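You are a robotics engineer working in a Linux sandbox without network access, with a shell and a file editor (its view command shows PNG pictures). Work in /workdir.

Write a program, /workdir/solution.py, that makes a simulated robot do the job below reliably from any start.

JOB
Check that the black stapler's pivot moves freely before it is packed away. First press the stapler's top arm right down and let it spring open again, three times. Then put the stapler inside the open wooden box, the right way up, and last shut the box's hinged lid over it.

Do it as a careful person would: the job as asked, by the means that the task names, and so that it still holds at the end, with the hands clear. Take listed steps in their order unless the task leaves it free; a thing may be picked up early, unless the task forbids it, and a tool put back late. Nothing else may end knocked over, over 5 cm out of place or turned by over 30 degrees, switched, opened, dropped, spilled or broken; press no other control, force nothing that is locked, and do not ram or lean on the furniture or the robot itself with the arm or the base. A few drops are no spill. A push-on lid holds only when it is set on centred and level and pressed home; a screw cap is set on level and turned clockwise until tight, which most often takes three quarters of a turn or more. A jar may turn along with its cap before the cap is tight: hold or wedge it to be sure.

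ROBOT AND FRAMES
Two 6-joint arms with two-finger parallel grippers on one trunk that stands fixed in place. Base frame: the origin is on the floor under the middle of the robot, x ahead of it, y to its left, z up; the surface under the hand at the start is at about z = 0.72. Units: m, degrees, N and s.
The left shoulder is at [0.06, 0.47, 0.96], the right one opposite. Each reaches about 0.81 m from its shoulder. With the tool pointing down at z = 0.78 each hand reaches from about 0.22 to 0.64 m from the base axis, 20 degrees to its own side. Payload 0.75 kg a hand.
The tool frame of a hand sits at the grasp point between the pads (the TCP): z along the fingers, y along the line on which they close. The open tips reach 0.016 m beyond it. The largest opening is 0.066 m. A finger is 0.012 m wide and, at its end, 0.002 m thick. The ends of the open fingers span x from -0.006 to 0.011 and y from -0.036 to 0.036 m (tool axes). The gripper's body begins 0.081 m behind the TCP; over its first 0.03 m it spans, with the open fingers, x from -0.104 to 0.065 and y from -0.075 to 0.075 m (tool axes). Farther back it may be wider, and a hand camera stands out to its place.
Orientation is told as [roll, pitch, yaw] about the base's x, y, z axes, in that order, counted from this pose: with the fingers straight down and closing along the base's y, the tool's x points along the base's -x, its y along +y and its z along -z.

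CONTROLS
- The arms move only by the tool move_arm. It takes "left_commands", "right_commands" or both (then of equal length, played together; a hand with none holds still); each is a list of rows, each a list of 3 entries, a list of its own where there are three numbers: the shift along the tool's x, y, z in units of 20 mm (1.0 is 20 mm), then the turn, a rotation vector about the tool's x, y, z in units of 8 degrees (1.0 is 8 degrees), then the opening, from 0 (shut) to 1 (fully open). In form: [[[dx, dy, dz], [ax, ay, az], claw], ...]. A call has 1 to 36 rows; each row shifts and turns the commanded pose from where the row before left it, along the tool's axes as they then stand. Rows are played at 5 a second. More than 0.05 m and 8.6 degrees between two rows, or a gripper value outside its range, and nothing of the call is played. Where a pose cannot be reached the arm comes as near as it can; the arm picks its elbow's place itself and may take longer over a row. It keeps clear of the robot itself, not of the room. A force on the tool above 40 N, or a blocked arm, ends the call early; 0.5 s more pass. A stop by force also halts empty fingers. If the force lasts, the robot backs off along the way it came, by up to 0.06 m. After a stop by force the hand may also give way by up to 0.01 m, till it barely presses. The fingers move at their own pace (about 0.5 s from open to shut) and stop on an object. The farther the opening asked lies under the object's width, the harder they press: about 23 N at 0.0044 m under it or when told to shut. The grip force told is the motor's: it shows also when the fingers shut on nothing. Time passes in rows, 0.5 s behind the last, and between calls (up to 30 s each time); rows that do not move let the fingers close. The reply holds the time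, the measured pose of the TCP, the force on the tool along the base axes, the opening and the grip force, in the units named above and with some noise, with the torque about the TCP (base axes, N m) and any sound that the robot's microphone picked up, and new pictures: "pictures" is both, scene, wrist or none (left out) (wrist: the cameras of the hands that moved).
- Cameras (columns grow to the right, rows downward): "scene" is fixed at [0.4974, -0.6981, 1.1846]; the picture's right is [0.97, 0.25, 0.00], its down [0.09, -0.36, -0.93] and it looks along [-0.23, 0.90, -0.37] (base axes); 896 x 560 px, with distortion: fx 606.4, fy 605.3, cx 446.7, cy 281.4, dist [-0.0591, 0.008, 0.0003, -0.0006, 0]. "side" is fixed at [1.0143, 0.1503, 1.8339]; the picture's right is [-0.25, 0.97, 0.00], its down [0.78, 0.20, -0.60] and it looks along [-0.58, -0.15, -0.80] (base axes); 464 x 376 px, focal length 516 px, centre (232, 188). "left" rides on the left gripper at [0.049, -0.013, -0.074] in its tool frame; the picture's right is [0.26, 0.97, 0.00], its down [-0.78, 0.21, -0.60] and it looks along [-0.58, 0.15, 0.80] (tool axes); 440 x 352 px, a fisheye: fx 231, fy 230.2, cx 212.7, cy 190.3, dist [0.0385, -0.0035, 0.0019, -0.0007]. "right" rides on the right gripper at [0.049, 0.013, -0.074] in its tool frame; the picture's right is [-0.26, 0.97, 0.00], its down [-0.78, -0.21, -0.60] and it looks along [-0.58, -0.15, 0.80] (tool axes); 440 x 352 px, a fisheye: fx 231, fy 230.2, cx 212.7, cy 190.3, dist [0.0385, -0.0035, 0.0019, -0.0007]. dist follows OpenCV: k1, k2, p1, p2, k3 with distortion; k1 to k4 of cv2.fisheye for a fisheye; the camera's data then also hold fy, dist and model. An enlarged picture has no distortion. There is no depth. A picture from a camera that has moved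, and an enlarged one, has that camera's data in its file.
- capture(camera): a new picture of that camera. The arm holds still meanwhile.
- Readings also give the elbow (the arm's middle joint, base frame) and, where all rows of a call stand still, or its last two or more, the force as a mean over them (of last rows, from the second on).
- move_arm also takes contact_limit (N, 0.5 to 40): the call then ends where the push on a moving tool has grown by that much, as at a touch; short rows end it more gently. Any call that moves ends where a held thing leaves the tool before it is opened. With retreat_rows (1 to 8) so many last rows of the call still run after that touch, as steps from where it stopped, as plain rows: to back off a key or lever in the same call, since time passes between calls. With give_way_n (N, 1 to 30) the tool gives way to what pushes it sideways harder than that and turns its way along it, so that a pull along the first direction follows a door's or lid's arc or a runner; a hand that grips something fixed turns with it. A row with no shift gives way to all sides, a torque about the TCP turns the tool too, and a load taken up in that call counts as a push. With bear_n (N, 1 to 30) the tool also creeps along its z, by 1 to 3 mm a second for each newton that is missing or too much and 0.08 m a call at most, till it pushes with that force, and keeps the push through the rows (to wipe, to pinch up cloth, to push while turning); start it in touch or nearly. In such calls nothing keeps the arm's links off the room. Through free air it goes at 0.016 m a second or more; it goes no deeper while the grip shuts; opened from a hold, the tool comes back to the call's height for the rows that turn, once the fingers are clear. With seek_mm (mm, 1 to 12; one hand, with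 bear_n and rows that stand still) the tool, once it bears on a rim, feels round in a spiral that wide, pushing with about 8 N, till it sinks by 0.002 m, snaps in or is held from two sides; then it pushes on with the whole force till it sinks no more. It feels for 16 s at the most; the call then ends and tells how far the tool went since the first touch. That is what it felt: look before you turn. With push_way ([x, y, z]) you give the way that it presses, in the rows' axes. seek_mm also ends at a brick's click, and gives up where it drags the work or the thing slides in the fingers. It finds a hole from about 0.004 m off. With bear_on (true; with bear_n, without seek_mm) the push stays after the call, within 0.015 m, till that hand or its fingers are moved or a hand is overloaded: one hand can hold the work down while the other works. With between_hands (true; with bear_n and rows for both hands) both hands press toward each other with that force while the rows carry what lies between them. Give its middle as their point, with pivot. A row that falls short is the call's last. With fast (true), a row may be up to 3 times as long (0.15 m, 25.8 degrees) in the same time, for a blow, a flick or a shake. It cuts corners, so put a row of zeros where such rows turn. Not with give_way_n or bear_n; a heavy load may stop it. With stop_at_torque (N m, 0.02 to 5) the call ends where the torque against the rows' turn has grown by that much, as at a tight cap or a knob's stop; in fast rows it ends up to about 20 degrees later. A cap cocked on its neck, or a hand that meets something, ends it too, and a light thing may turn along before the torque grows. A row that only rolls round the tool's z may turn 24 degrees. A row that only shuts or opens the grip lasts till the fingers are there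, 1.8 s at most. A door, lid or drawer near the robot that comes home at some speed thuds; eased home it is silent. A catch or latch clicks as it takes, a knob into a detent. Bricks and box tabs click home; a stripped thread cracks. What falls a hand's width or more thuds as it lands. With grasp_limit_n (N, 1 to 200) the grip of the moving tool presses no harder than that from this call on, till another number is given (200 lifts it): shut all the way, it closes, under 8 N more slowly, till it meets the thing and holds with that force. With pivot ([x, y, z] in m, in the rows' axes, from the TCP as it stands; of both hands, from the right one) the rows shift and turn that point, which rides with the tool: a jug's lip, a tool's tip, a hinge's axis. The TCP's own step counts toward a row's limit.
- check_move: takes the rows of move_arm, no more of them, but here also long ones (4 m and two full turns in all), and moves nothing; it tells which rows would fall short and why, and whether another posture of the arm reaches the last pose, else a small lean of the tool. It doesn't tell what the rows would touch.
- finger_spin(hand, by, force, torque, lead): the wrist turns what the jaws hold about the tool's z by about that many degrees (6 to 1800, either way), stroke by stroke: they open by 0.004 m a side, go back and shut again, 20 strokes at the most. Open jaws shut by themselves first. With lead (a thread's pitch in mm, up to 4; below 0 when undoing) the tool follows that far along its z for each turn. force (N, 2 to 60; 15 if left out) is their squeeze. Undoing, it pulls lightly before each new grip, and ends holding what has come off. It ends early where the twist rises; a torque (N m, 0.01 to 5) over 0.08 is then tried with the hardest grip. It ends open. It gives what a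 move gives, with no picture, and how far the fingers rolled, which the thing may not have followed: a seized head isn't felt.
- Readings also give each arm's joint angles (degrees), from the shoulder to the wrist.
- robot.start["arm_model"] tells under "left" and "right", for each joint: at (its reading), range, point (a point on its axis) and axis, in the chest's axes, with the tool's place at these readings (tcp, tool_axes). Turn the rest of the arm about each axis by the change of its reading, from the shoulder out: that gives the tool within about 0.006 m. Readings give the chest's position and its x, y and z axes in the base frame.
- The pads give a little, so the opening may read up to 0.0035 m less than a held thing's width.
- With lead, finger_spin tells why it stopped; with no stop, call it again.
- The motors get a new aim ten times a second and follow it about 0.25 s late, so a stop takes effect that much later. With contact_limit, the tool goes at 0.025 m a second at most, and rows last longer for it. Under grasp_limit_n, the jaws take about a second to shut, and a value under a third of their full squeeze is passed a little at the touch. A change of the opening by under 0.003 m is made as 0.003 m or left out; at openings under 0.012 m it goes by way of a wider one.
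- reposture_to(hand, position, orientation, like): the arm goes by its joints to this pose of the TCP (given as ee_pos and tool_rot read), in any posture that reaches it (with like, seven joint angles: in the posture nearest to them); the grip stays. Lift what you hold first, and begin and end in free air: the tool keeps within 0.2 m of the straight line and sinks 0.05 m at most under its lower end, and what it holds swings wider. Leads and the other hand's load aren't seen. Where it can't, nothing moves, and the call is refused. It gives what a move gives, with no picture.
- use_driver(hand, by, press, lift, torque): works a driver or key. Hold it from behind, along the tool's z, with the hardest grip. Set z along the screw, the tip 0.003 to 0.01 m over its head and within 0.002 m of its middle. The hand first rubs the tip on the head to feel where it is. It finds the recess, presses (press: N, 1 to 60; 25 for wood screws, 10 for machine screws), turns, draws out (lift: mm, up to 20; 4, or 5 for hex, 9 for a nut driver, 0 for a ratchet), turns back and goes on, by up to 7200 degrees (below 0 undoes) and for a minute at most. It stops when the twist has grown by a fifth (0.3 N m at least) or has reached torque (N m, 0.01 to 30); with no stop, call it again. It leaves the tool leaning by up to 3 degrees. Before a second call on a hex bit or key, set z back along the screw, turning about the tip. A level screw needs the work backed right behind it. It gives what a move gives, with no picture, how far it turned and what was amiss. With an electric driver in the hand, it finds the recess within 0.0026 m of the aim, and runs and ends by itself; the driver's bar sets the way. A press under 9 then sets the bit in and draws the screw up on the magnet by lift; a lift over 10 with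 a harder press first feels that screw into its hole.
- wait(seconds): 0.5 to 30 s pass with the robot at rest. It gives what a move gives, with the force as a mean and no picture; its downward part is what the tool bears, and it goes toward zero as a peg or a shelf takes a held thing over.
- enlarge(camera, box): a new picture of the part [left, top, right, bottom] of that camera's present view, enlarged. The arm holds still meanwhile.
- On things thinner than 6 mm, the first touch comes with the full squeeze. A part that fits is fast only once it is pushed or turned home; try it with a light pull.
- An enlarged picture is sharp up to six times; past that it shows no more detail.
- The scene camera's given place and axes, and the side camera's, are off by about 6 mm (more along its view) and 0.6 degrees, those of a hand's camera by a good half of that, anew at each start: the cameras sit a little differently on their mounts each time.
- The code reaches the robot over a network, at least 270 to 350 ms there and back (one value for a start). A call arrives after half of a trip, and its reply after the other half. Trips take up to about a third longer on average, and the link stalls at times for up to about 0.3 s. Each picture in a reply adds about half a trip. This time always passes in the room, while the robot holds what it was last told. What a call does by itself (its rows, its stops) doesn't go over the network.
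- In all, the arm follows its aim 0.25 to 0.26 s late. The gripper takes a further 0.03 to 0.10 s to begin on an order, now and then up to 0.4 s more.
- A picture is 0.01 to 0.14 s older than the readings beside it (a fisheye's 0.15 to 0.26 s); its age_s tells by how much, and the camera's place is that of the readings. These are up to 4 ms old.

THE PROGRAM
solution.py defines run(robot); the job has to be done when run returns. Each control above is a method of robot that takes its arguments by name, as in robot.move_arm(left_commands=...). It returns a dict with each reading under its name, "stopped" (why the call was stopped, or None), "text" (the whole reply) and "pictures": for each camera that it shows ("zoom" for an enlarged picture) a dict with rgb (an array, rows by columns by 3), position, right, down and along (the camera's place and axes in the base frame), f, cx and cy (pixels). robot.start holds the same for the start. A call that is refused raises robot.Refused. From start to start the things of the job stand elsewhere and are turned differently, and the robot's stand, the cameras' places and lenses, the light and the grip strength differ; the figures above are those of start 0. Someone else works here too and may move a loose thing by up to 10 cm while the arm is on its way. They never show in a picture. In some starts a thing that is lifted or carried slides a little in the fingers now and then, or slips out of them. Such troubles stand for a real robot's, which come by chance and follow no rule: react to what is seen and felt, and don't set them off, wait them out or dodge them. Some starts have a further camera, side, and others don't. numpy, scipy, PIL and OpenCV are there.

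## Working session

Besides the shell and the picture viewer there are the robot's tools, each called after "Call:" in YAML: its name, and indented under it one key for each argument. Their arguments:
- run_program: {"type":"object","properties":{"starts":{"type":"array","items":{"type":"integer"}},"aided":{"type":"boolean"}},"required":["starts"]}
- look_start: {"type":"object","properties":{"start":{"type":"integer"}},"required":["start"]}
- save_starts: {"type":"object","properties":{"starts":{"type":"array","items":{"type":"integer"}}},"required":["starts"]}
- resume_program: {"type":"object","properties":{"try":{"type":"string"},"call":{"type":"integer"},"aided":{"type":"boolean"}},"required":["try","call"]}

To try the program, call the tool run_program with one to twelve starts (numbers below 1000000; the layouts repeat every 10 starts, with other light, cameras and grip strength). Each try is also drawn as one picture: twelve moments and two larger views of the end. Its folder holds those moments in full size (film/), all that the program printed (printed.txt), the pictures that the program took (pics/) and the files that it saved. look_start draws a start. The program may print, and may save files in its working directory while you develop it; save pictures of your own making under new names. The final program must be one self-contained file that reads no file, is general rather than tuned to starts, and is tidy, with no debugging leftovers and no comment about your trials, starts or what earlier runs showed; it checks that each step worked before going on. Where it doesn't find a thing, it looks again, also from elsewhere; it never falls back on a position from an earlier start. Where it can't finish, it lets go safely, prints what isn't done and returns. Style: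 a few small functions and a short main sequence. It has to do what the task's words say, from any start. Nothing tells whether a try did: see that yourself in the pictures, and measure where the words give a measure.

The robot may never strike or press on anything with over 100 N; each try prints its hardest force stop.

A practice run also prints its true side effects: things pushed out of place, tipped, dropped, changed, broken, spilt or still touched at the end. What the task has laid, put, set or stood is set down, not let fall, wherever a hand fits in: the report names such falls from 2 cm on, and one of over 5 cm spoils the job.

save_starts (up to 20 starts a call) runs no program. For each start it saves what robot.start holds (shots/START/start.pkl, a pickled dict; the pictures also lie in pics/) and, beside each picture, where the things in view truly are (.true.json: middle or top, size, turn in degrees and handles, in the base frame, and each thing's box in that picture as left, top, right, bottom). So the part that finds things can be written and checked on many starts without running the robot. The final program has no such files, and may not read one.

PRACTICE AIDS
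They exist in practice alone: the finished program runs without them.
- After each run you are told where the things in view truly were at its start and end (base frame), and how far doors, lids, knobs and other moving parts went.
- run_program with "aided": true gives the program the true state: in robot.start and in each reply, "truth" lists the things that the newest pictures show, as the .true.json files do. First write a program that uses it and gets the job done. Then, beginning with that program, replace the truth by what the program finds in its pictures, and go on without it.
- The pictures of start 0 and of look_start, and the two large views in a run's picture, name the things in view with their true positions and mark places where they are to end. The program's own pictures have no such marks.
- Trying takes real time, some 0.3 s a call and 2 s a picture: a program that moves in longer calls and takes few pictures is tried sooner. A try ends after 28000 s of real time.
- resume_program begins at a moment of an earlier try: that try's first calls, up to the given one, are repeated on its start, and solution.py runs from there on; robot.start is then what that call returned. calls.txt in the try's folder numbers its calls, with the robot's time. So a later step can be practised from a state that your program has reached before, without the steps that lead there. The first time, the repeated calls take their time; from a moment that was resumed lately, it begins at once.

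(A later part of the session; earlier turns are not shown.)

```bash
cd /workdir; export OMP_NUM_THREADS=1 OPENBLAS_NUM_THREADS=1; cat > dev/lg.sh <<'E'
# lg.sh run from to
awk -v a=$2 -v b=$3 '{ if ($1 ~ /^[0-9]+$/) n=$1; if (n>=a && n<=b) print }' runs/$1*/log.txt | sed 's/  */ /g; s/\[ /[/g; s/ \]/]/g; s/, None, None//' | cut -c1-${4:-200}
E
sh dev/lg.sh 008_start5 55 88; sh dev/lg.sh 008_start6 60 92 | grep -v settled
```

```text
 55 SEE stapler [0.306 0.1802 0.72 0. 0. -137.3] [0.77] [122] ev 57 others [(52, 150)] [-0.3 2.9 -3.7 9. -4.9 3.7]
 56 t=87 l pick_up<pack_stapler at [0.3056 0.1779 0.7789] lag [4. -3.2 5.7 -0.5 -0.7 -0.2] F [3.4, -1.3, 6.5] w 0.0661 span 0.387 
 57 t=88 l settle<settle at [0.3046 0.179 0.7647] lag [2.7 -4.1 5.7 -0.5 -0.4 -0.4] F [-0.6, -1.4, 6.1] w 0.0661 span 0.386 
 settled [-1.3 -1.2 -0.3 -0.2 0.3 -0.2]
 58 t=90 l grip<pick_up at [0.3046 0.1798 0.7633] lag [2.6 -3.2 4.4 -0.6 -0.7 -0.2] F [4.6, -2.1, 4.0] w 0.0348 span 0.385 
 59 t=92 l pick_up<pack_stapler at [0.2999 0.183 0.8344] lag [-4.8 3.7 -13.9 1.1 1.6 -0.5] F [-0.3, -1.2, -12.9] w 0.0348 span 0.389 
 61 t=105 l travel<hover at [0.472 -0.0594 0.863] lag [1.9 0.5 1.7 0. 0.1 0.4] F [-2.5, 3.1, 2.7] w 0.0348 span 0.576 
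 truth [('stapler arm', [0.482, -0.056, 0.862]), ('stapler', [0.482, -0.058, 0.837], -19.0, 7), ('block box', [0.482, -0.061, 0.754], -117.0, 0)]
 64 SEE box [0.4756 -0.0604 0.72 0. 0. -116.9] [0.72 0.77 0.53] [204 143 50] ev 160 others [(159, 2), (-25, 149)] [-0.1 1.3 -3.4 8.6 -3.7 0.5]
 64 SEE stapler [0.4771 -0.0563 0.8211 1.8 -5.6 -19.8] [0.35 0.51 0.64] [43 45 84] ev 39 others [] [-0. 1.4 -3.6 8.2 -3.8 0.6]
 65 t=110 l settle<settle at [0.4695 -0.0618 0.8532] lag [2.4 0.4 1.3 0.4 0.4 0.2] F [2.7, -4.4, 3.6] w 0.0348 span 0.572 
 settled [0.3 -0.4 -0.6 0.4 0.4 -0.3]
 66 t=112 l set_down<pack_stapler at [0.4688 -0.0608 0.7976] lag [2. 1.1 0.3 0.4 0.1 0.2] F [0.3, -0.4, 2.9] w 0.0348 span 0.567 
 67 t=113 l settle<settle at [0.4677 -0.0594 0.7853] lag [0.5 3.2 -3. 0.8 0.2 0.3] F [-12.3, 20.6, 4.9] w 0.0348 span 0.567 
 68 t=114 l settle<settle at [0.4686 -0.0635 0.7884] lag [0.1 1.2 -3.2 0.7 0.2 0.1] F [-8.8, 15.1, 3.1] w 0.0348 span 0.57 
 settled [-0.5 -2.1 -0.3 -0.2 0.2 -0.2]
 69 t=115 l settle<settle at [0.4691 -0.0616 0.7783] lag [0. -0. 0.8 0.3 0. 0.1] F [-6.5, 8.6, 4.9] w 0.0348 span 0.57 
 settled [-0.1 -0.2 0.6 0.3 0.2 0.1]
 70 t=117 l grip<set_down at [0.4699 -0.0629 0.7788] lag [0.8 -1.3 1.3 0.1 -0.1 0.1] F [-13.3, 21.5, 6.4] w 0.0449 span 0.571 
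 71 t=120 l set_down<pack_stapler at [0.4676 -0.0573 0.8529] lag [-1.4 4.1 -31. 2.3 1.4 -0.1] F [0.9, -2.1, -8.3] w 0.0449 span 0.574 
 72 t=121 l grip<pack_stapler at [0.4678 -0.0572 0.8558] lag [-1.2 4.2 -28.1 2.3 1.3 0.1] F [0.5, 0.7, -8.6] w 0.0658 span 0.574 
 truth [('stapler arm', [0.483, -0.063, 0.767]), ('stapler', [0.482, -0.062, 0.742], -17.0, 0), ('block box', [0.482, -0.061, 0.754], -117.0, 0)]
 75 SEE box [0.4747 -0.0603 0.72 0. 0. -117.1] [0.78 0.77 0.65] [232 155 123] ev 225 others [(224, 1), (205, 5), (9, 46), (-63, 88), (221, 2), (-82, 119)] [0.1 1.4 -3.6 9. -4.1 0.8]
PRINT pack_stapler the stapler is not seen to stand in the box
 76 t=129 l grip<withdraw at [0.4681 -0.0577 0.8599] lag [-0.7 3.2 -23.3 1.9 1. 0.2] F [4.0, -6.1, -6.7] w 0.0658 span 0.575 
 77 t=130 l withdraw<run at [0.4665 -0.056 0.8655] lag [-1.5 1.8 -14.5 1.2 0.7 -0.2] F [-7.6, 12.6, -4.1] w 0.0658 span 0.577 
 79 t=140 l travel<park at [0.2014 0.2809 1.0575] lag [1.5 -1. -2.3 0.4 -0. -0.2] F [7.1, -10.4, 5.5] w 0.0658 span 0.384 
 81 SEE box [0.4727 -0.0596 0.72 0. 0. -117.] [0.78 0.78] [228 190] ev 197 others [(196, 4), (187, 12), (-37, 83)]
 82 t=155 r travel<view at [0.4439 -0.2358 0.9373] lag [-0.5 1.9 7.3 0.5 -0.4 -0.1] F [2.9, 2.5, 7.1] w 0.0661 span 0.455 
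 truth [('stapler arm', [0.483, -0.063, 0.767]), ('stapler', [0.482, -0.062, 0.742], -17.0, 0), ('block box', [0.482, -0.061, 0.754], -117.0, 0)]
 86 t=169 r travel<park at [0.3016 -0.2802 1.0585] lag [1.6 1.8 -1.5 0.2 0.6 -0.1] F [10.9, 6.2, 7.2] w 0.0661 span 0.429 
 87 t=177 l travel<view at [0.421 0.4046 0.9342] lag [1. -1.1 4.4 -0.7 -0.8 -0.3] F [1.6, 0.1, 6.6] w 0.0658 span 0.42 
 truth [('stapler arm', [0.483, -0.063, 0.767]), ('stapler', [0.482, -0.062, 0.742], -17.0, 0), ('block box', [0.482, -0.061, 0.754], -117.0, 0)]
 60 t=90 l press_once<test_pivot at [0.366 0.1793 0.826] lag [-3.1 3.2 -13.5 1.1 1.3 -0.1] F [-0.2, 0.4, -8.7] w 0.0103 span 0.439 
 61 t=92 l travel<hover at [0.3658 0.1293 0.8562] lag [2. -1. 6.5 -0.2 0.1 0.1] F [-0.7, 2.5, 4.2] w 0.066 span 0.473 
 truth [('stapler arm', [0.362, 0.126, 0.761]), ('stapler', [0.363, 0.128, 0.736], -96.0, 0), ('block box', [0.561, -0.072, 0.754], -57.0, 0)]
 64 SEE stapler [0.3641 0.1295 0.72 0. 0. -96.6] [0.78 0.82 0.78] [144 81 124] ev 170 others [] [-0.7 -3.1 0.1 -6.7 -7.1 2.7]
 65 t=101 l travel<park at [0.301 0.2806 1.0573] lag [0.9 -1.5 -2.3 0.5 1.1 -0.3] F [10.7, -8.8, 5.7] w 0.066 span 0.435 
 66 t=107 r travel<hover at [0.3653 0.1265 0.8521] lag [1.2 -3. 2.1 -0.6 -0. -0.2] F [-12.2, -21.6, 1.9] w 0.066 span 0.583 
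 truth [('stapler arm', [0.362, 0.126, 0.761]), ('stapler', [0.363, 0.128, 0.736], -96.0, 0), ('block box', [0.561, -0.072, 0.754], -57.0, 0)]
 69 SEE stapler [0.3646 0.122 0.72 -0. -0. -96.2] [0.77 0.81 0.75] [144 81 67] ev 138 others [(75, 151), (73, 154)] [-0.7 -1.7 1.5 -3. 1.2 -1.6]
 70 t=112 r settle<settle at [0.3649 0.127 0.8159] lag [1.6 1.9 8. 0.2 -0.6 -0.2] F [5.0, 7.1, 5.2] w 0.066 span 0.579 
 71 t=113 r settle<settle at [0.3648 0.1236 0.8095] lag [1.7 3.3 7.6 0.5 -0.6 -0.2] F [2.0, 4.1, 4.1] w 0.066 span 0.578 
 truth [('stapler arm', [0.362, 0.126, 0.761]), ('stapler', [0.363, 0.128, 0.736], -96.0, 0), ('block box', [0.561, -0.072, 0.754], -57.0, 0)]
 72 SEE stapler [0.3649 0.1204 0.72 -0. 0. -95.9] [0.77] [78] ev 37 others [(36, 166)] [0.6 -2.3 0.8 -3.4 1.5 -2.4]
 73 t=116 r pick_up<pack_stapler at [0.3645 0.1194 0.7791] lag [1.3 2.2 6.7 0.1 -0.9 0.2] F [3.1, 6.7, 4.4] w 0.066 span 0.577 
 74 t=117 r settle<settle at [0.3627 0.1177 0.7608] lag [-1. -0.6 2.6 -0.4 -0.2 0.] F [-10.3, -17.4, 5.9] w 0.066 span 0.577 
 75 t=118 r settle<settle at [0.3648 0.1201 0.7633] lag [-1.3 -1.1 1. -0.5 0.1 0.1] F [-13.8, -22.9, 5.8] w 0.066 span 0.578 
 76 t=120 r grip<pick_up at [0.3658 0.121 0.7636] lag [-0.3 -0.2 1.3 -0.5 0. 0.2] F [-17.1, -26.2, 5.6] w 0.0331 span 0.579 
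 77 t=123 r pick_up<pack_stapler at [0.3629 0.1144 0.8137] lag [-3. -6.9 -34.7 -2.8 1.5 0.3] F [5.8, 11.5, -10.8] w 0.0331 span 0.583 
 79 t=133 r travel<hover at [0.5703 -0.0742 0.8596] lag [1. 1.2 4.5 0.1 0. 0.1] F [4.7, 4.3, 3.7] w 0.0331 span 0.556 
 truth [('stapler arm', [0.574, -0.072, 0.855]), ('stapler', [0.574, -0.071, 0.83], -139.0, 3), ('block box', [0.561, -0.072, 0.754], -57.0, 0)]
 82 SEE box [0.5664 -0.0707 0.72 0. 0. -56.9] [0.69 0.73 0.58] [238 160 14] ev 164 others [(-97, 221)] [0.6 -2.3 0.8 -3.4 1.5 -2.4]
 82 SEE stapler [0.5746 -0.0707 0.8136 -0.6 -1.3 -139.6] [0.35 0.62 0.62] [40 57 74] ev 43 others [] [1.8 -2.5 0.6 -4.3 2. -1.1]
 83 t=138 r settle<settle at [0.5606 -0.0765 0.8297] lag [-0.6 -1.9 -12.3 -0.8 1.3 -0.1] F [15.5, 11.2, -1.8] w 0.0331 span 0.544 
 84 t=139 r settle<settle at [0.5605 -0.0754 0.8313] lag [-2.4 -3.9 -27.5 -1.5 2.1 -0.] F [14.6, 10.2, -8.7] w 0.0331 span 0.543 
 85 t=141 r settle<settle at [0.5604 -0.0744 0.8424] lag [-4.3 -5. -31.6 -1.9 2.5 0.1] F [6.4, 3.9, -8.6] w 0.0331 span 0.543 
 86 t=143 r set_down<pack_stapler at [0.5597 -0.0739 0.7909] lag [-2.5 -0.5 -0.7 -0.3 0.5 0.2] F [-12.6, -8.7, 3.0] w 0.0331 span 0.54 
 87 t=144 r settle<settle at [0.561 -0.074 0.7801] lag [-3.7 -1.1 -2.2 -0.6 0.9 0.1] F [-19.2, -14.7, 3.5] w 0.0331 span 0.541 
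 88 t=146 r settle<settle at [0.5616 -0.0731 0.7719] lag [-0.6 0.4 1.3 0.2 0.1 -0.] F [-9.2, -6.9, 3.3] w 0.0331 span 0.54 
 89 t=148 r grip<set_down at [0.5608 -0.0739 0.7707] lag [-1.5 -0.4 0.1 -0.1 0.4 0.] F [0.9, 1.4, 0.2] w 0.0451 span 0.54 
 90 t=151 r set_down<pack_stapler at [0.5573 -0.0761 0.8507] lag [-4.9 -2.7 -25.8 -1.2 2. 0.2] F [-3.3, -1.9, -8.1] w 0.0451 span 0.546 
 91 t=152 r grip<pack_stapler at [0.5579 -0.0757 0.8537] lag [-4.3 -2.3 -22.8 -1.1 2.1 0.1] F [-0.7, -0.6, -7.4] w 0.066 span 0.547 
 truth [('stapler arm', [0.564, -0.073, 0.767]), ('stapler', [0.565, -0.072, 0.742], -138.0, 0), ('block box', [0.561, -0.072, 0.754], -57.0, 0)]
```

```bash
cd /workdir; ls; ls dev; cat dev/build.sh; cat dev/p1_geometry.py dev/p2_vision.py
```

```text
dev
m.png
m_left0.png
m_left1.png
m_right0.png
m_right1.png
m_scene0.png
m_scene1.png
m_side0.png
m_side1.png
pics
runs
shots
solution.py
start0
base.py
build.sh
e1.py
e2.py
e3.py
final.py
lg.sh
mont.py
p1_geometry.py
p2_vision.py
p3_arm.py
p4_plan.py
p5_job.py
see.py
shape.py
shape2.py
t1.py
t10.py
t11.py
t12.py
t2.py
t3.py
t4.py
t5.py
t6.py
t7.py
t8.py
t9.py
vt.py
wrap.py
cd /workdir/dev; cat p1_geometry.py p2_vision.py p3_arm.py p4_plan.py p5_job.py > final.py
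if [ "$1" = final ]; then cp final.py ../solution.py; else cat final.py wrap.py $1 > ../solution.py; fi
python3 -c "exec(open('/workdir/solution.py').read())"; wc -l final.py
"""Work the stapler's arm three times, put the stapler in the box and shut the lid.

Stapler and box are found by matching their outlines to the pictures. Every look
through a hand camera also tells how far that hand truly is from its readings,
and the next moves are corrected by it. Poses are 4x4 matrices in the base frame.
"""
import functools
import itertools

import cv2
import numpy as np
from scipy.spatial.transform import Rotation

TABLE = 0.72
CLUTTER = TABLE + 0.05  # other things on the table stay under this height
DEG = np.pi / 180
RANDOM = np.random.default_rng(0)


class Trouble(Exception):
    """A step did not go as planned."""


# ---------------------------------------------------------------- geometry

def frame(position=(0, 0, 0), turn=(0, 0, 0)):
    """Pose(s) from a position and [roll, pitch, yaw] in degrees."""
    position, turn = np.broadcast_arrays(np.asarray(position, float), np.asarray(turn, float))
    pose = np.tile(np.eye(4), position.shape[:-1] + (1, 1))
    rotation = Rotation.from_euler("xyz", turn.reshape(-1, 3).copy(), degrees=True)
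    pose[..., :3, :3] = rotation.as_matrix().reshape(position.shape + (3,))
    pose[..., :3, 3] = position
    return pose


def twist(motion, centre):
    """Pose(s) that turn by motion[:3] about centre and shift by motion[3:]."""
    pose = np.tile(np.eye(4), motion.shape[:-1] + (1, 1))
    pose[..., :3, :3] = Rotation.from_rotvec(motion[..., :3].reshape(-1, 3)).as_matrix().reshape(pose[..., :3, :3].shape)
    pose[..., :3, 3] = centre - (pose[..., :3, :3] @ centre[..., None])[..., 0] + motion[..., 3:]
    return pose


def untwist(pose, centre):
    return np.r_[Rotation.from_matrix(pose[:3, :3]).as_rotvec(), place(pose, centre[None])[0] - centre]


def place(pose, points):
    return points @ pose[..., :3, :3].swapaxes(-1, -2) + pose[..., None, :3, 3]


def local(pose, points):
    return (points - pose[..., None, :3, 3]) @ pose[..., :3, :3]


def length(vectors):
    return np.linalg.norm(vectors, axis=-1)


def unit(vectors):
    return vectors / (length(vectors)[..., None] + 1e-12)


def angle(first, second):
    return np.arccos(np.clip(np.sum(first * second, axis=-1), -1, 1)) / DEG


def raised(poses, height):
    return frame((0, 0, height)) @ poses


def grid(*axes):
    return np.array(list(itertools.product(*axes)), float)


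def cuboid(low, high, pose=np.eye(4)):
    """A solid, as the pose of its middle and its half sizes."""
    low, high = np.array(low), np.array(high)
    return pose @ frame((low + high) / 2), (high - low) / 2


def hidden(points, eye, solids):
    """Which points lie behind one of the solids, seen from eye."""
    result = np.zeros(len(points), bool)
    for pose, half in solids:
        start, core = local(pose, points), half - 0.0007
        ray = local(pose, eye[None]) - start + 1e-9
        a, b = (-core - start) / ray, (core - start) / ray
        enter, leave = np.minimum(a, b).max(1), np.maximum(a, b).min(1)
        result |= (enter < leave) & (leave > 0) & (enter < 1)
    return result


def distance(points, solids):
    """Signed distance from each point to the nearest solid."""
    nearest = np.full(points.shape[:-1], 1.0)
    for pose, half in solids:
        gap = np.abs(local(pose, points)) - half
        outside = np.linalg.norm(np.maximum(gap, 0), axis=-1)
        nearest = np.minimum(nearest, outside + np.minimum(gap.max(-1), 0))
    return nearest


UP = np.array([0.0, 0, 1])
DOWN = frame(turn=(0, 180, 0))
SHELF = cuboid((-0.22, -0.62, 0.78), (0.168, 0.62, 0.833))
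OPEN, FINGER_BALLS = 0.066, 28


def hand_balls(opening):
    """Balls (x, y, z, radius) that fill the hand, in its tool frame; the fingers come first."""
    balls = []
    for side, depth in itertools.product((-1, 1), (0, 0.008, 0.018, 0.03, 0.044, 0.058, 0.072)):
        radius = min(0.002 + 0.17 * depth, 0.011)
        spread = np.interp(depth, (0, 0.058, 0.072), (0.004, 0.018, 0.012))
        y = side * (opening / 2 + 0.08 * depth + radius)
        balls += [(0.002 - 0.05 * depth + x, y, 0.015 - depth, radius) for x in (-spread, spread)]
    balls += [(x, y, -0.08, 0.017) for x in (-0.016, 0.012) for y in np.linspace(-0.06, 0.06, 7)]
    balls += [(0.052, y, -0.078, 0.014) for y in (-0.012, 0.012)]
    balls += [(-0.094, 0, -0.118, 0.03), (-0.05, 0, -0.125, 0.02)]
    balls += [(0, 0, z, 0.035) for z in (-0.115, -0.155, -0.2)]
    return np.array(balls)


# ---------------------------------------------------------------- shapes

BLACK, ORANGE, BRIGHT = range(3)  # what marks the inner side of an outline


def edge_points(solid, spacing=0.007):
    """Rows of point and direction along a cuboid's edges."""
    pose, half = solid
    rows = []
    for axis, corner in itertools.product(range(3), grid((-1, 1), (-1, 1))):
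        count = int(2 * half[axis] / spacing)
        for along in (np.arange(count) + 0.5) / max(count, 1) * 2 - 1:
            rows.append(np.r_[place(pose, half[None] * np.insert(corner, axis, along))[0], pose[:3, axis]])
    return np.array(rows)


class Box:
    """The box stands on its origin; x points from the hinge to the front."""
    OUTER, INNER = (0.0692, 0.104), (0.0622, 0.0975)
    RIM, FLOOR = 0.067, 0.0065
    LID_LENGTH, LID_OPEN = 0.14, 104

    def __init__(self, lid_angle=LID_OPEN):
        self.lid_angle, self.outlines = lid_angle, {}
        (x, y), (inner_x, inner_y) = self.OUTER, self.INNER
        lid = cuboid((0.003, -0.1047, 0.0004), (self.LID_LENGTH, 0.1047, 0.0066), self.lid_frame(lid_angle))
        self.lid = [lid, cuboid((0.11, -0.011, 0.008), (0.132, 0.011, 0.033), self.lid_frame(lid_angle))]
        self.body = [cuboid((-x, -y, 0), (x, y, self.FLOOR)),
                     cuboid((-x, -y, 0), (-inner_x, y, self.RIM)), cuboid((inner_x, -y, 0), (x, y, self.RIM)),
                     cuboid((-x, -y, 0), (x, -inner_y, self.RIM)), cuboid((-x, inner_y, 0), (x, y, self.RIM))]
        self.solids = self.body + self.lid
        self.hull = [cuboid((-x, -y, 0.0007), (x, y, self.RIM)), lid]
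        self.edges = np.vstack([edge_points(solid) for solid in self.hull])
        self.hull.append(cuboid((-0.076, -y, 0.064), (-0.066, y, 0.073)))
        self.mouth = edge_points(cuboid((-inner_x, -inner_y, 0), (inner_x, inner_y, self.RIM)))
        self.mouth = self.mouth[self.mouth[:, 2] > self.RIM - 0.001]

    @staticmethod
    def lid_frame(degrees):
        """On the hinge; x runs along the lid and z out of its top."""
        return frame((-0.0705, 0, 0.068), (0, -degrees, 0))

    def outline(self, eye):
        """Rows of point, outward normal and cue: the silhouette, and the rim's inner edge."""
        points, tangents = self.edges[:, :3], self.edges[:, 3:]
        normals = unit(np.cross(tangents, points - eye))
        left, right = (hidden(eye + 5 * (points + side * normals - eye), eye, self.hull) for side in (-0.0016, 0.0016))
        silhouette = np.column_stack([points, normals * np.where(left, 1, -1)[:, None], np.full(len(points), ORANGE)])
        points, tangents = self.mouth[:, :3], self.mouth[:, 3:]
        normals = unit(np.cross(tangents, points - eye))
        normals *= np.sign(np.sum(normals * np.cross(tangents, np.cross(tangents, points * (1, 1, 0))), axis=1))[:, None]
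        rim = np.column_stack([points, normals, np.full(len(points), BRIGHT)])
        return np.vstack([silhouette[left != right], rim[~hidden(points, eye, self.lid)]])


class Stapler:
    """The stapler stands on its origin; x points from the nose to the hinge."""
    HINGE, TRAVEL = np.array([0.059, 0, 0.024]), 9
    # Sections of the top arm when open: x, half width, underside, top.
    ARM = np.array([(-0.067, 0.009, 0.046, 0.056), (-0.064, 0.014, 0.044, 0.058),
                    (-0.057, 0.016, 0.0425, 0.059), (-0.027, 0.0167, 0.039, 0.059),
                    (0.002, 0.0168, 0.036, 0.0566), (0.032, 0.0165, 0.033, 0.0516),
                    (0.061, 0.016, 0.0295, 0.044), (0.068, 0.0137, 0.0295, 0.0416),
                    (0.0713, 0.009, 0.031, 0.04)])

    BALLS = np.vstack([grid(np.linspace(-0.067, 0.067, 5), (-0.011, 0.011), [0.008], [0.008]),
                       grid((-0.056, 0, 0.056), [0], [0.04], [0.018])])

    def __init__(self, pressed=0):
        self.outlines = {}
        swing = twist(np.array([0, -pressed * DEG, 0, 0, 0, 0]), self.HINGE)
        arm = [(x, side * y, z) for x, half, low, top in self.ARM for side in (-1, 1)
               for y, z in ((half - 0.003, low), (half, low + 0.003), (half, top - 0.0048),
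                            (half - 0.003, top - 0.0025), (0.4 * half, top))]
        corner = [(0.064 + 0.01 * np.cos(a), 0.0078 + 0.01 * np.sin(a)) for a in np.linspace(0, np.pi / 2, 4)]
        base = [(i * x, j * y, z) for x, y in corner for i, j, z in grid((-1, 1), (-1, 1), (0.001, 0.007))]
        self.parts = [place(swing, np.array(arm)), np.array(base),
                      grid((0.043, 0.068), (-0.012, 0.012), (0.007, 0.032))]
        self.magazine = cuboid((-0.068, -0.011, 0.015), (0.044, 0.011, 0.025),
                               twist(np.array([0, (self.TRAVEL - pressed) * DEG, 0, 0, 0, 0]), self.HINGE))
        self.solids = [cuboid((-0.075, -0.019, 0), (0.075, 0.019, 0.059))]

    def outline(self, eye):
        """Rows of point, outward normal and cue, round the black parts as eye sees them."""
        middle = np.array([0, 0, 0.03])
        axes = np.linalg.svd(unit(middle - eye)[None])[2]

        def flat(points):
            offset = (points - eye) @ axes.T
            return offset[:, 1:] / np.abs(offset[:, :1]) * np.linalg.norm(middle - eye)

        hulls = [part[cv2.convexHull(flat(part).astype(np.float32), returnPoints=False)[:, 0]]
                 for part in self.parts]
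        rows = []
        for hull in hulls:
            loop = np.vstack([hull, hull[:1]])
            run = np.r_[0, np.cumsum(np.linalg.norm(np.diff(flat(loop), axis=0), axis=1))]
            at = np.arange(0, run[-1], 0.004)
            spots = np.column_stack([np.interp(at, run, column) for column in loop.T])
            normal = unit(np.cross(np.diff(loop, axis=0)[np.searchsorted(run, at, "right") - 1], spots - eye))
            normal *= np.sign(np.sum(normal * (spots - hull.mean(0)), axis=1))[:, None]
            beyond = spots + 0.002 * normal
            free = ~hidden(beyond, eye, [self.magazine])
            for other in hulls:
                polygon = flat(other).astype(np.float32)
                free &= [cv2.pointPolygonTest(polygon, (u, v), False) < 0 for u, v in flat(beyond)]
            rows.append(np.column_stack([spots, normal, np.full(len(spots), BLACK)])[free])
        return np.vstack(rows)


# ---------------------------------------------------------------- vision

class Picture:
    """A picture with its camera. Balls (x, y, z, radius) cover the robot; arm carries the camera."""

    def __init__(self, data, balls, arm=None):
        self.data, self.arm = data, arm
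        self.eye, self.axes = np.array(data["position"]), np.array([data["right"], data["down"], data["along"]])
        self.pivot, self.doubt = self.eye, np.repeat((0.6 * DEG, 0.006), 3)
        if arm:
            self.shift(arm.pose @ np.linalg.inv(arm.reading))
            self.pivot, self.doubt = arm.pose[:3, 3], arm.doubt
        self.covered = np.zeros(data["rgb"].shape[:2], np.uint8)
        balls = balls[(balls[:, :3] - self.eye) @ self.axes[2] > balls[:, 3]]
        for u, v, ball in zip(*self.project(balls[:, :3]), balls):
            cv2.circle(self.covered, (int(u), int(v)), int(data["f"] * ball[3] / length(ball[:3] - self.eye)), 1, -1)
        self.cues = functools.lru_cache(8)(self.cues)

    def shift(self, correction):
        self.eye, self.axes = place(correction, self.eye[None])[0], self.axes @ correction[:3, :3].T

    def cues(self, blur):
        """Per pixel, how far from BLACK, ORANGE and BRIGHT it is (0 to 1), judged against the table."""
        red, green, blue = cv2.split(cv2.GaussianBlur(self.data["rgb"].astype(np.float32), (0, 0), 0.7))
        wood = np.minimum(red, 1.25 * green) - 0.8 * blue
        wood /= max(np.percentile(wood, 90), 10)
        lit, tint = wood >= min(0.7, wood.max()), np.log((green + 6) / (blue + 6))
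        hue = np.log((red + 3) / (green + 3)) - 0.17 * np.minimum(tint, np.median(tint[lit]) + 0.55)
        orange = np.clip((hue - np.percentile(hue[lit], 30)) / 0.07, 0, 1) * np.clip(5 * wood - 0.75, 0, 1)
        image = np.dstack([wood / 0.75, 1 - orange, 1.5 - 1.7 * green / np.median(green[lit])])
        image = cv2.GaussianBlur(np.clip(image, 0, 1).astype(np.float32), (0, 0), blur)
        image[self.covered > 0] = np.nan
        return image

    def project(self, points):
        x, y, z = np.moveaxis(((points - self.eye) @ self.axes.T).astype(np.float32), -1, 0)
        k = [float(value) for value in self.data.get("dist", (0, 0, 0, 0))]
        radius = np.hypot(x, y) + 1e-9
        fisheye = self.data.get("model") == "fisheye"
        slope = np.arctan2(radius, z) if fisheye else np.minimum(radius / np.maximum(z, 1e-6), 2)
        square = slope ** 2
        bend = k[0] + square * (k[1] + (square * (k[2] + square * k[3]) if fisheye else 0))
        scale = slope * (1 + square * bend) / radius
        return (self.data["cx"] + self.data["f"] * x * scale,
                self.data["cy"] + self.data.get("fy", self.data["f"]) * y * scale)

    def sample(self, points, cue, blur=0.1):
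        u, v = (np.float32(a).reshape(len(points), -1) for a in self.project(points))
        found = cv2.remap(self.cues(blur), u, v, cv2.INTER_LINEAR, borderValue=(np.nan,) * 3)
        return np.choose(cue.astype(int), np.moveaxis(found.reshape(points.shape), -1, 0))

    def shows(self, points, solids=()):
        """Which points are in the frame, and hidden neither by the robot nor by the solids."""
        ahead = unit(points - self.eye) @ self.axes[2] > 0.5
        return ahead & np.isfinite(self.sample(points, np.zeros(1))) & ~hidden(points, self.eye, [SHELF, *solids])

    def profiles(self, shape, pose, offsets, solids=()):
        """The shape's visible outline, its normals, and the edge strength at offsets across it."""
        outline = shape.outline(local(pose, self.eye[None])[0])
        outline = outline[self.shows(place(pose, outline[:, :3]), solids)]
        points, normals = place(pose, outline[:, :3]), outline[:, 3:6] @ pose[:3, :3].T
        if not len(points):
            return points, normals, np.zeros((0, len(offsets)))
        gap = np.maximum(1.3 * np.linalg.norm(points - self.eye, axis=1, keepdims=True) / self.data["f"], 0.001)
        along = np.cross(normals, unit(points - self.eye)) * gap
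        inner, outer = (np.mean([self.sample((points + shift * along)[:, None]
                                             + (offsets + side)[..., None] * normals[:, None], outline[:, 6:])
                                 for shift in (-1, 0, 1)], axis=0) for side in (-gap, gap))
        return points, normals, edge_strength(inner, outer)


def edge_strength(inner, outer):
    step = np.maximum(outer - inner, 0)
    return np.nan_to_num(step ** 2 / (step ** 2 + 0.25 ** 2) * np.clip(2 - 2 * inner, 0, 1))


def rate(shape, poses, picture, gap):
    """Rough outline scores of many poses, tolerant by gap."""
    eyes = local(poses, picture.eye[None])[:, 0]
    size = 1.2 ** np.round(np.log(np.median(np.linalg.norm(eyes, axis=1))) / np.log(1.2))
    keys, index = np.unique(np.round(unit(eyes) * 6).astype(int), axis=0, return_inverse=True)
    for key in map(tuple, keys):
        if (key, size) not in shape.outlines:
            outline = shape.outline(unit(np.array(key) + 0.01) * size)
            shape.outlines[key, size] = outline[np.linspace(0, len(outline) - 1, 64).astype(int)]
    table = np.array([shape.outlines[tuple(key), size] for key in keys])
    blur = round(max(0.1, 0.3 * gap * picture.data["f"] / size), 1)
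    scores = []
    for start in range(0, len(poses), 4000):
        some, outline = poses[start:start + 4000], table[index.ravel()[start:start + 4000]]
        inner, outer = (picture.sample(place(some, outline[..., :3] + side * outline[..., 3:6]), outline[..., 6], blur)
                        for side in (-gap, gap))
        scores.append(edge_strength(inner, outer).mean(1))
    return np.concatenate(scores)


def jitter(poses, doubt, centres):
    """The poses, each turned about its centre and shifted at random."""
    noise = RANDOM.normal(size=(len(poses), 6)) * doubt
    return twist(noise, centres) @ poses


def sift(shape, poses, picture, count):
    """Climbs from many poses to the few distinct ones that suit the picture best."""
    for gap, keep in ((0.008, 150), (0.005, 100), (0.003, 60), (0.002, 40)):
        best = poses[np.argsort(-rate(shape, poses, picture, gap))[:keep]]
        copies = np.repeat(best, 12, axis=0)
        middles = copies[:, :3, 3] + (0, 0, 0.04)
        poses = np.vstack([best, jitter(copies, gap * np.array([*picture.doubt[:2] * 40, 4, 0.4, 0.4, 0.1]), middles)])
    found = []
    while len(best) and len(found) < count:
        found.append(best[0])
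        best = best[np.linalg.norm((best - best[0])[:, :3] * (0.07, 0, 0, 1), axis=(1, 2)) > 0.008]
    return found


class Match:
    """A shape's pose, fitted near a guess, along with each camera's own error.

    doubt is how far off the guess may be (three turns, three shifts); solids may hide the shape.
    """

    def __init__(self, shape, guess, pictures, doubt, solids=()):
        self.shape, self.guess, self.pictures, self.solids = shape, guess, pictures, solids
        self.prior = np.concatenate([doubt] + [picture.doubt for picture in pictures]) ** -2.0
        self.state = np.zeros((len(pictures) + 1, 6))
        for index, picture in enumerate(pictures):
            poses = jitter(jitter(np.tile(guess, (1500, 1, 1)), doubt, guess[:3, 3]), picture.doubt, picture.pivot)
            error = sift(shape, poses, picture, 1)[0] @ np.linalg.inv(guess)
            self.state[index + 1] = untwist(error, picture.pivot)
        for width in (0.008, 0.006, 0.005, 0.004, 0.003):
            self.improve(width)
        self.pose = twist(self.state[0], guess[:3, 3]) @ guess
        strengths = [picture.profiles(shape, self.as_seen(index), np.array([-0.0007, 0, 0.0007]), solids)[2].max(1)
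                     for index, picture in enumerate(pictures)]
        self.counts = np.array([len(strength) for strength in strengths])
        self.scores = np.array([strength.sum() for strength in strengths]) / (self.counts + 5)
        self.score = self.scores @ self.counts / (self.counts.sum() + 1)
        self.evidence = np.sum((self.scores - 0.3) * self.counts) - 0.3 * np.sum(self.prior * self.state.ravel() ** 2)

    def as_seen(self, index):
        """The pose where that picture's stated camera sees the shape."""
        return (twist(self.state[index + 1], self.pictures[index].pivot)
                @ twist(self.state[0], self.guess[:3, 3]) @ self.guess)

    def improve(self, width):
        offsets = np.linspace(-width, width, 25)
        slopes, strengths = [], []
        for index, picture in enumerate(self.pictures):
            points, normals, strength = picture.profiles(self.shape, self.as_seen(index), offsets, self.solids)
            slope = np.zeros((len(points), len(self.state), 6))
            for slot, centre in ((0, self.guess[:3, 3]), (index + 1, picture.pivot)):
                slope[:, slot] = np.hstack([np.cross(points - centre, normals), normals])
            slopes.append(slope.reshape(len(points), self.state.size))
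            strengths.append(strength ** 3)
        slope, strength, step = np.vstack(slopes), np.vstack(strengths), np.zeros(self.state.size)
        for spread in width * np.array([0.6, 0.5, 0.4, 0.35, 0.3, 0.3]):
            votes = strength * np.exp(-0.5 * ((offsets - (slope @ step)[:, None]) / spread) ** 2) + 1e-9
            target, weight = votes @ offsets / votes.sum(1), votes.max(1) / (votes.max(1) + 0.1) / spread ** 2
            step = np.linalg.solve(slope.T * weight @ slope + np.diag(self.prior),
                                   slope.T * weight @ target - self.prior * self.state.ravel())
        self.state += step.reshape(-1, 6)




def upright(pose):
    """The pose, set level on the table or on the box's floor."""
    height = TABLE + Box.FLOOR * (pose[2, 3] > TABLE + Box.FLOOR / 2)
    return frame((*pose[:2, 3], height), (0, 0, np.arctan2(pose[1, 0], pose[0, 0]) / DEG))


def apart(pose, other):
    """How far apart two poses put a thing of the stapler's length."""
    return length(place(pose, np.eye(3) * 0.075) - place(other, np.eye(3) * 0.075)).max()


def guesses(shape, pictures, spots, solids):
    """Distinct poses, near the spots, at which some picture seems to show the shape standing."""
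    found = []
    for picture in pictures:
        seen = spots[picture.shows(spots + 0.05 * UP, solids)]
        if len(seen):
            poses = frame(seen[:, None], grid([0], [0], range(0, 360, 12))).reshape(-1, 4, 4)
            for pose in sift(shape, poses, picture, 3):
                pose = upright(pose)
                if all(apart(pose, other) > 0.02 for other in found):
                    found.append(pose)
    return found
```

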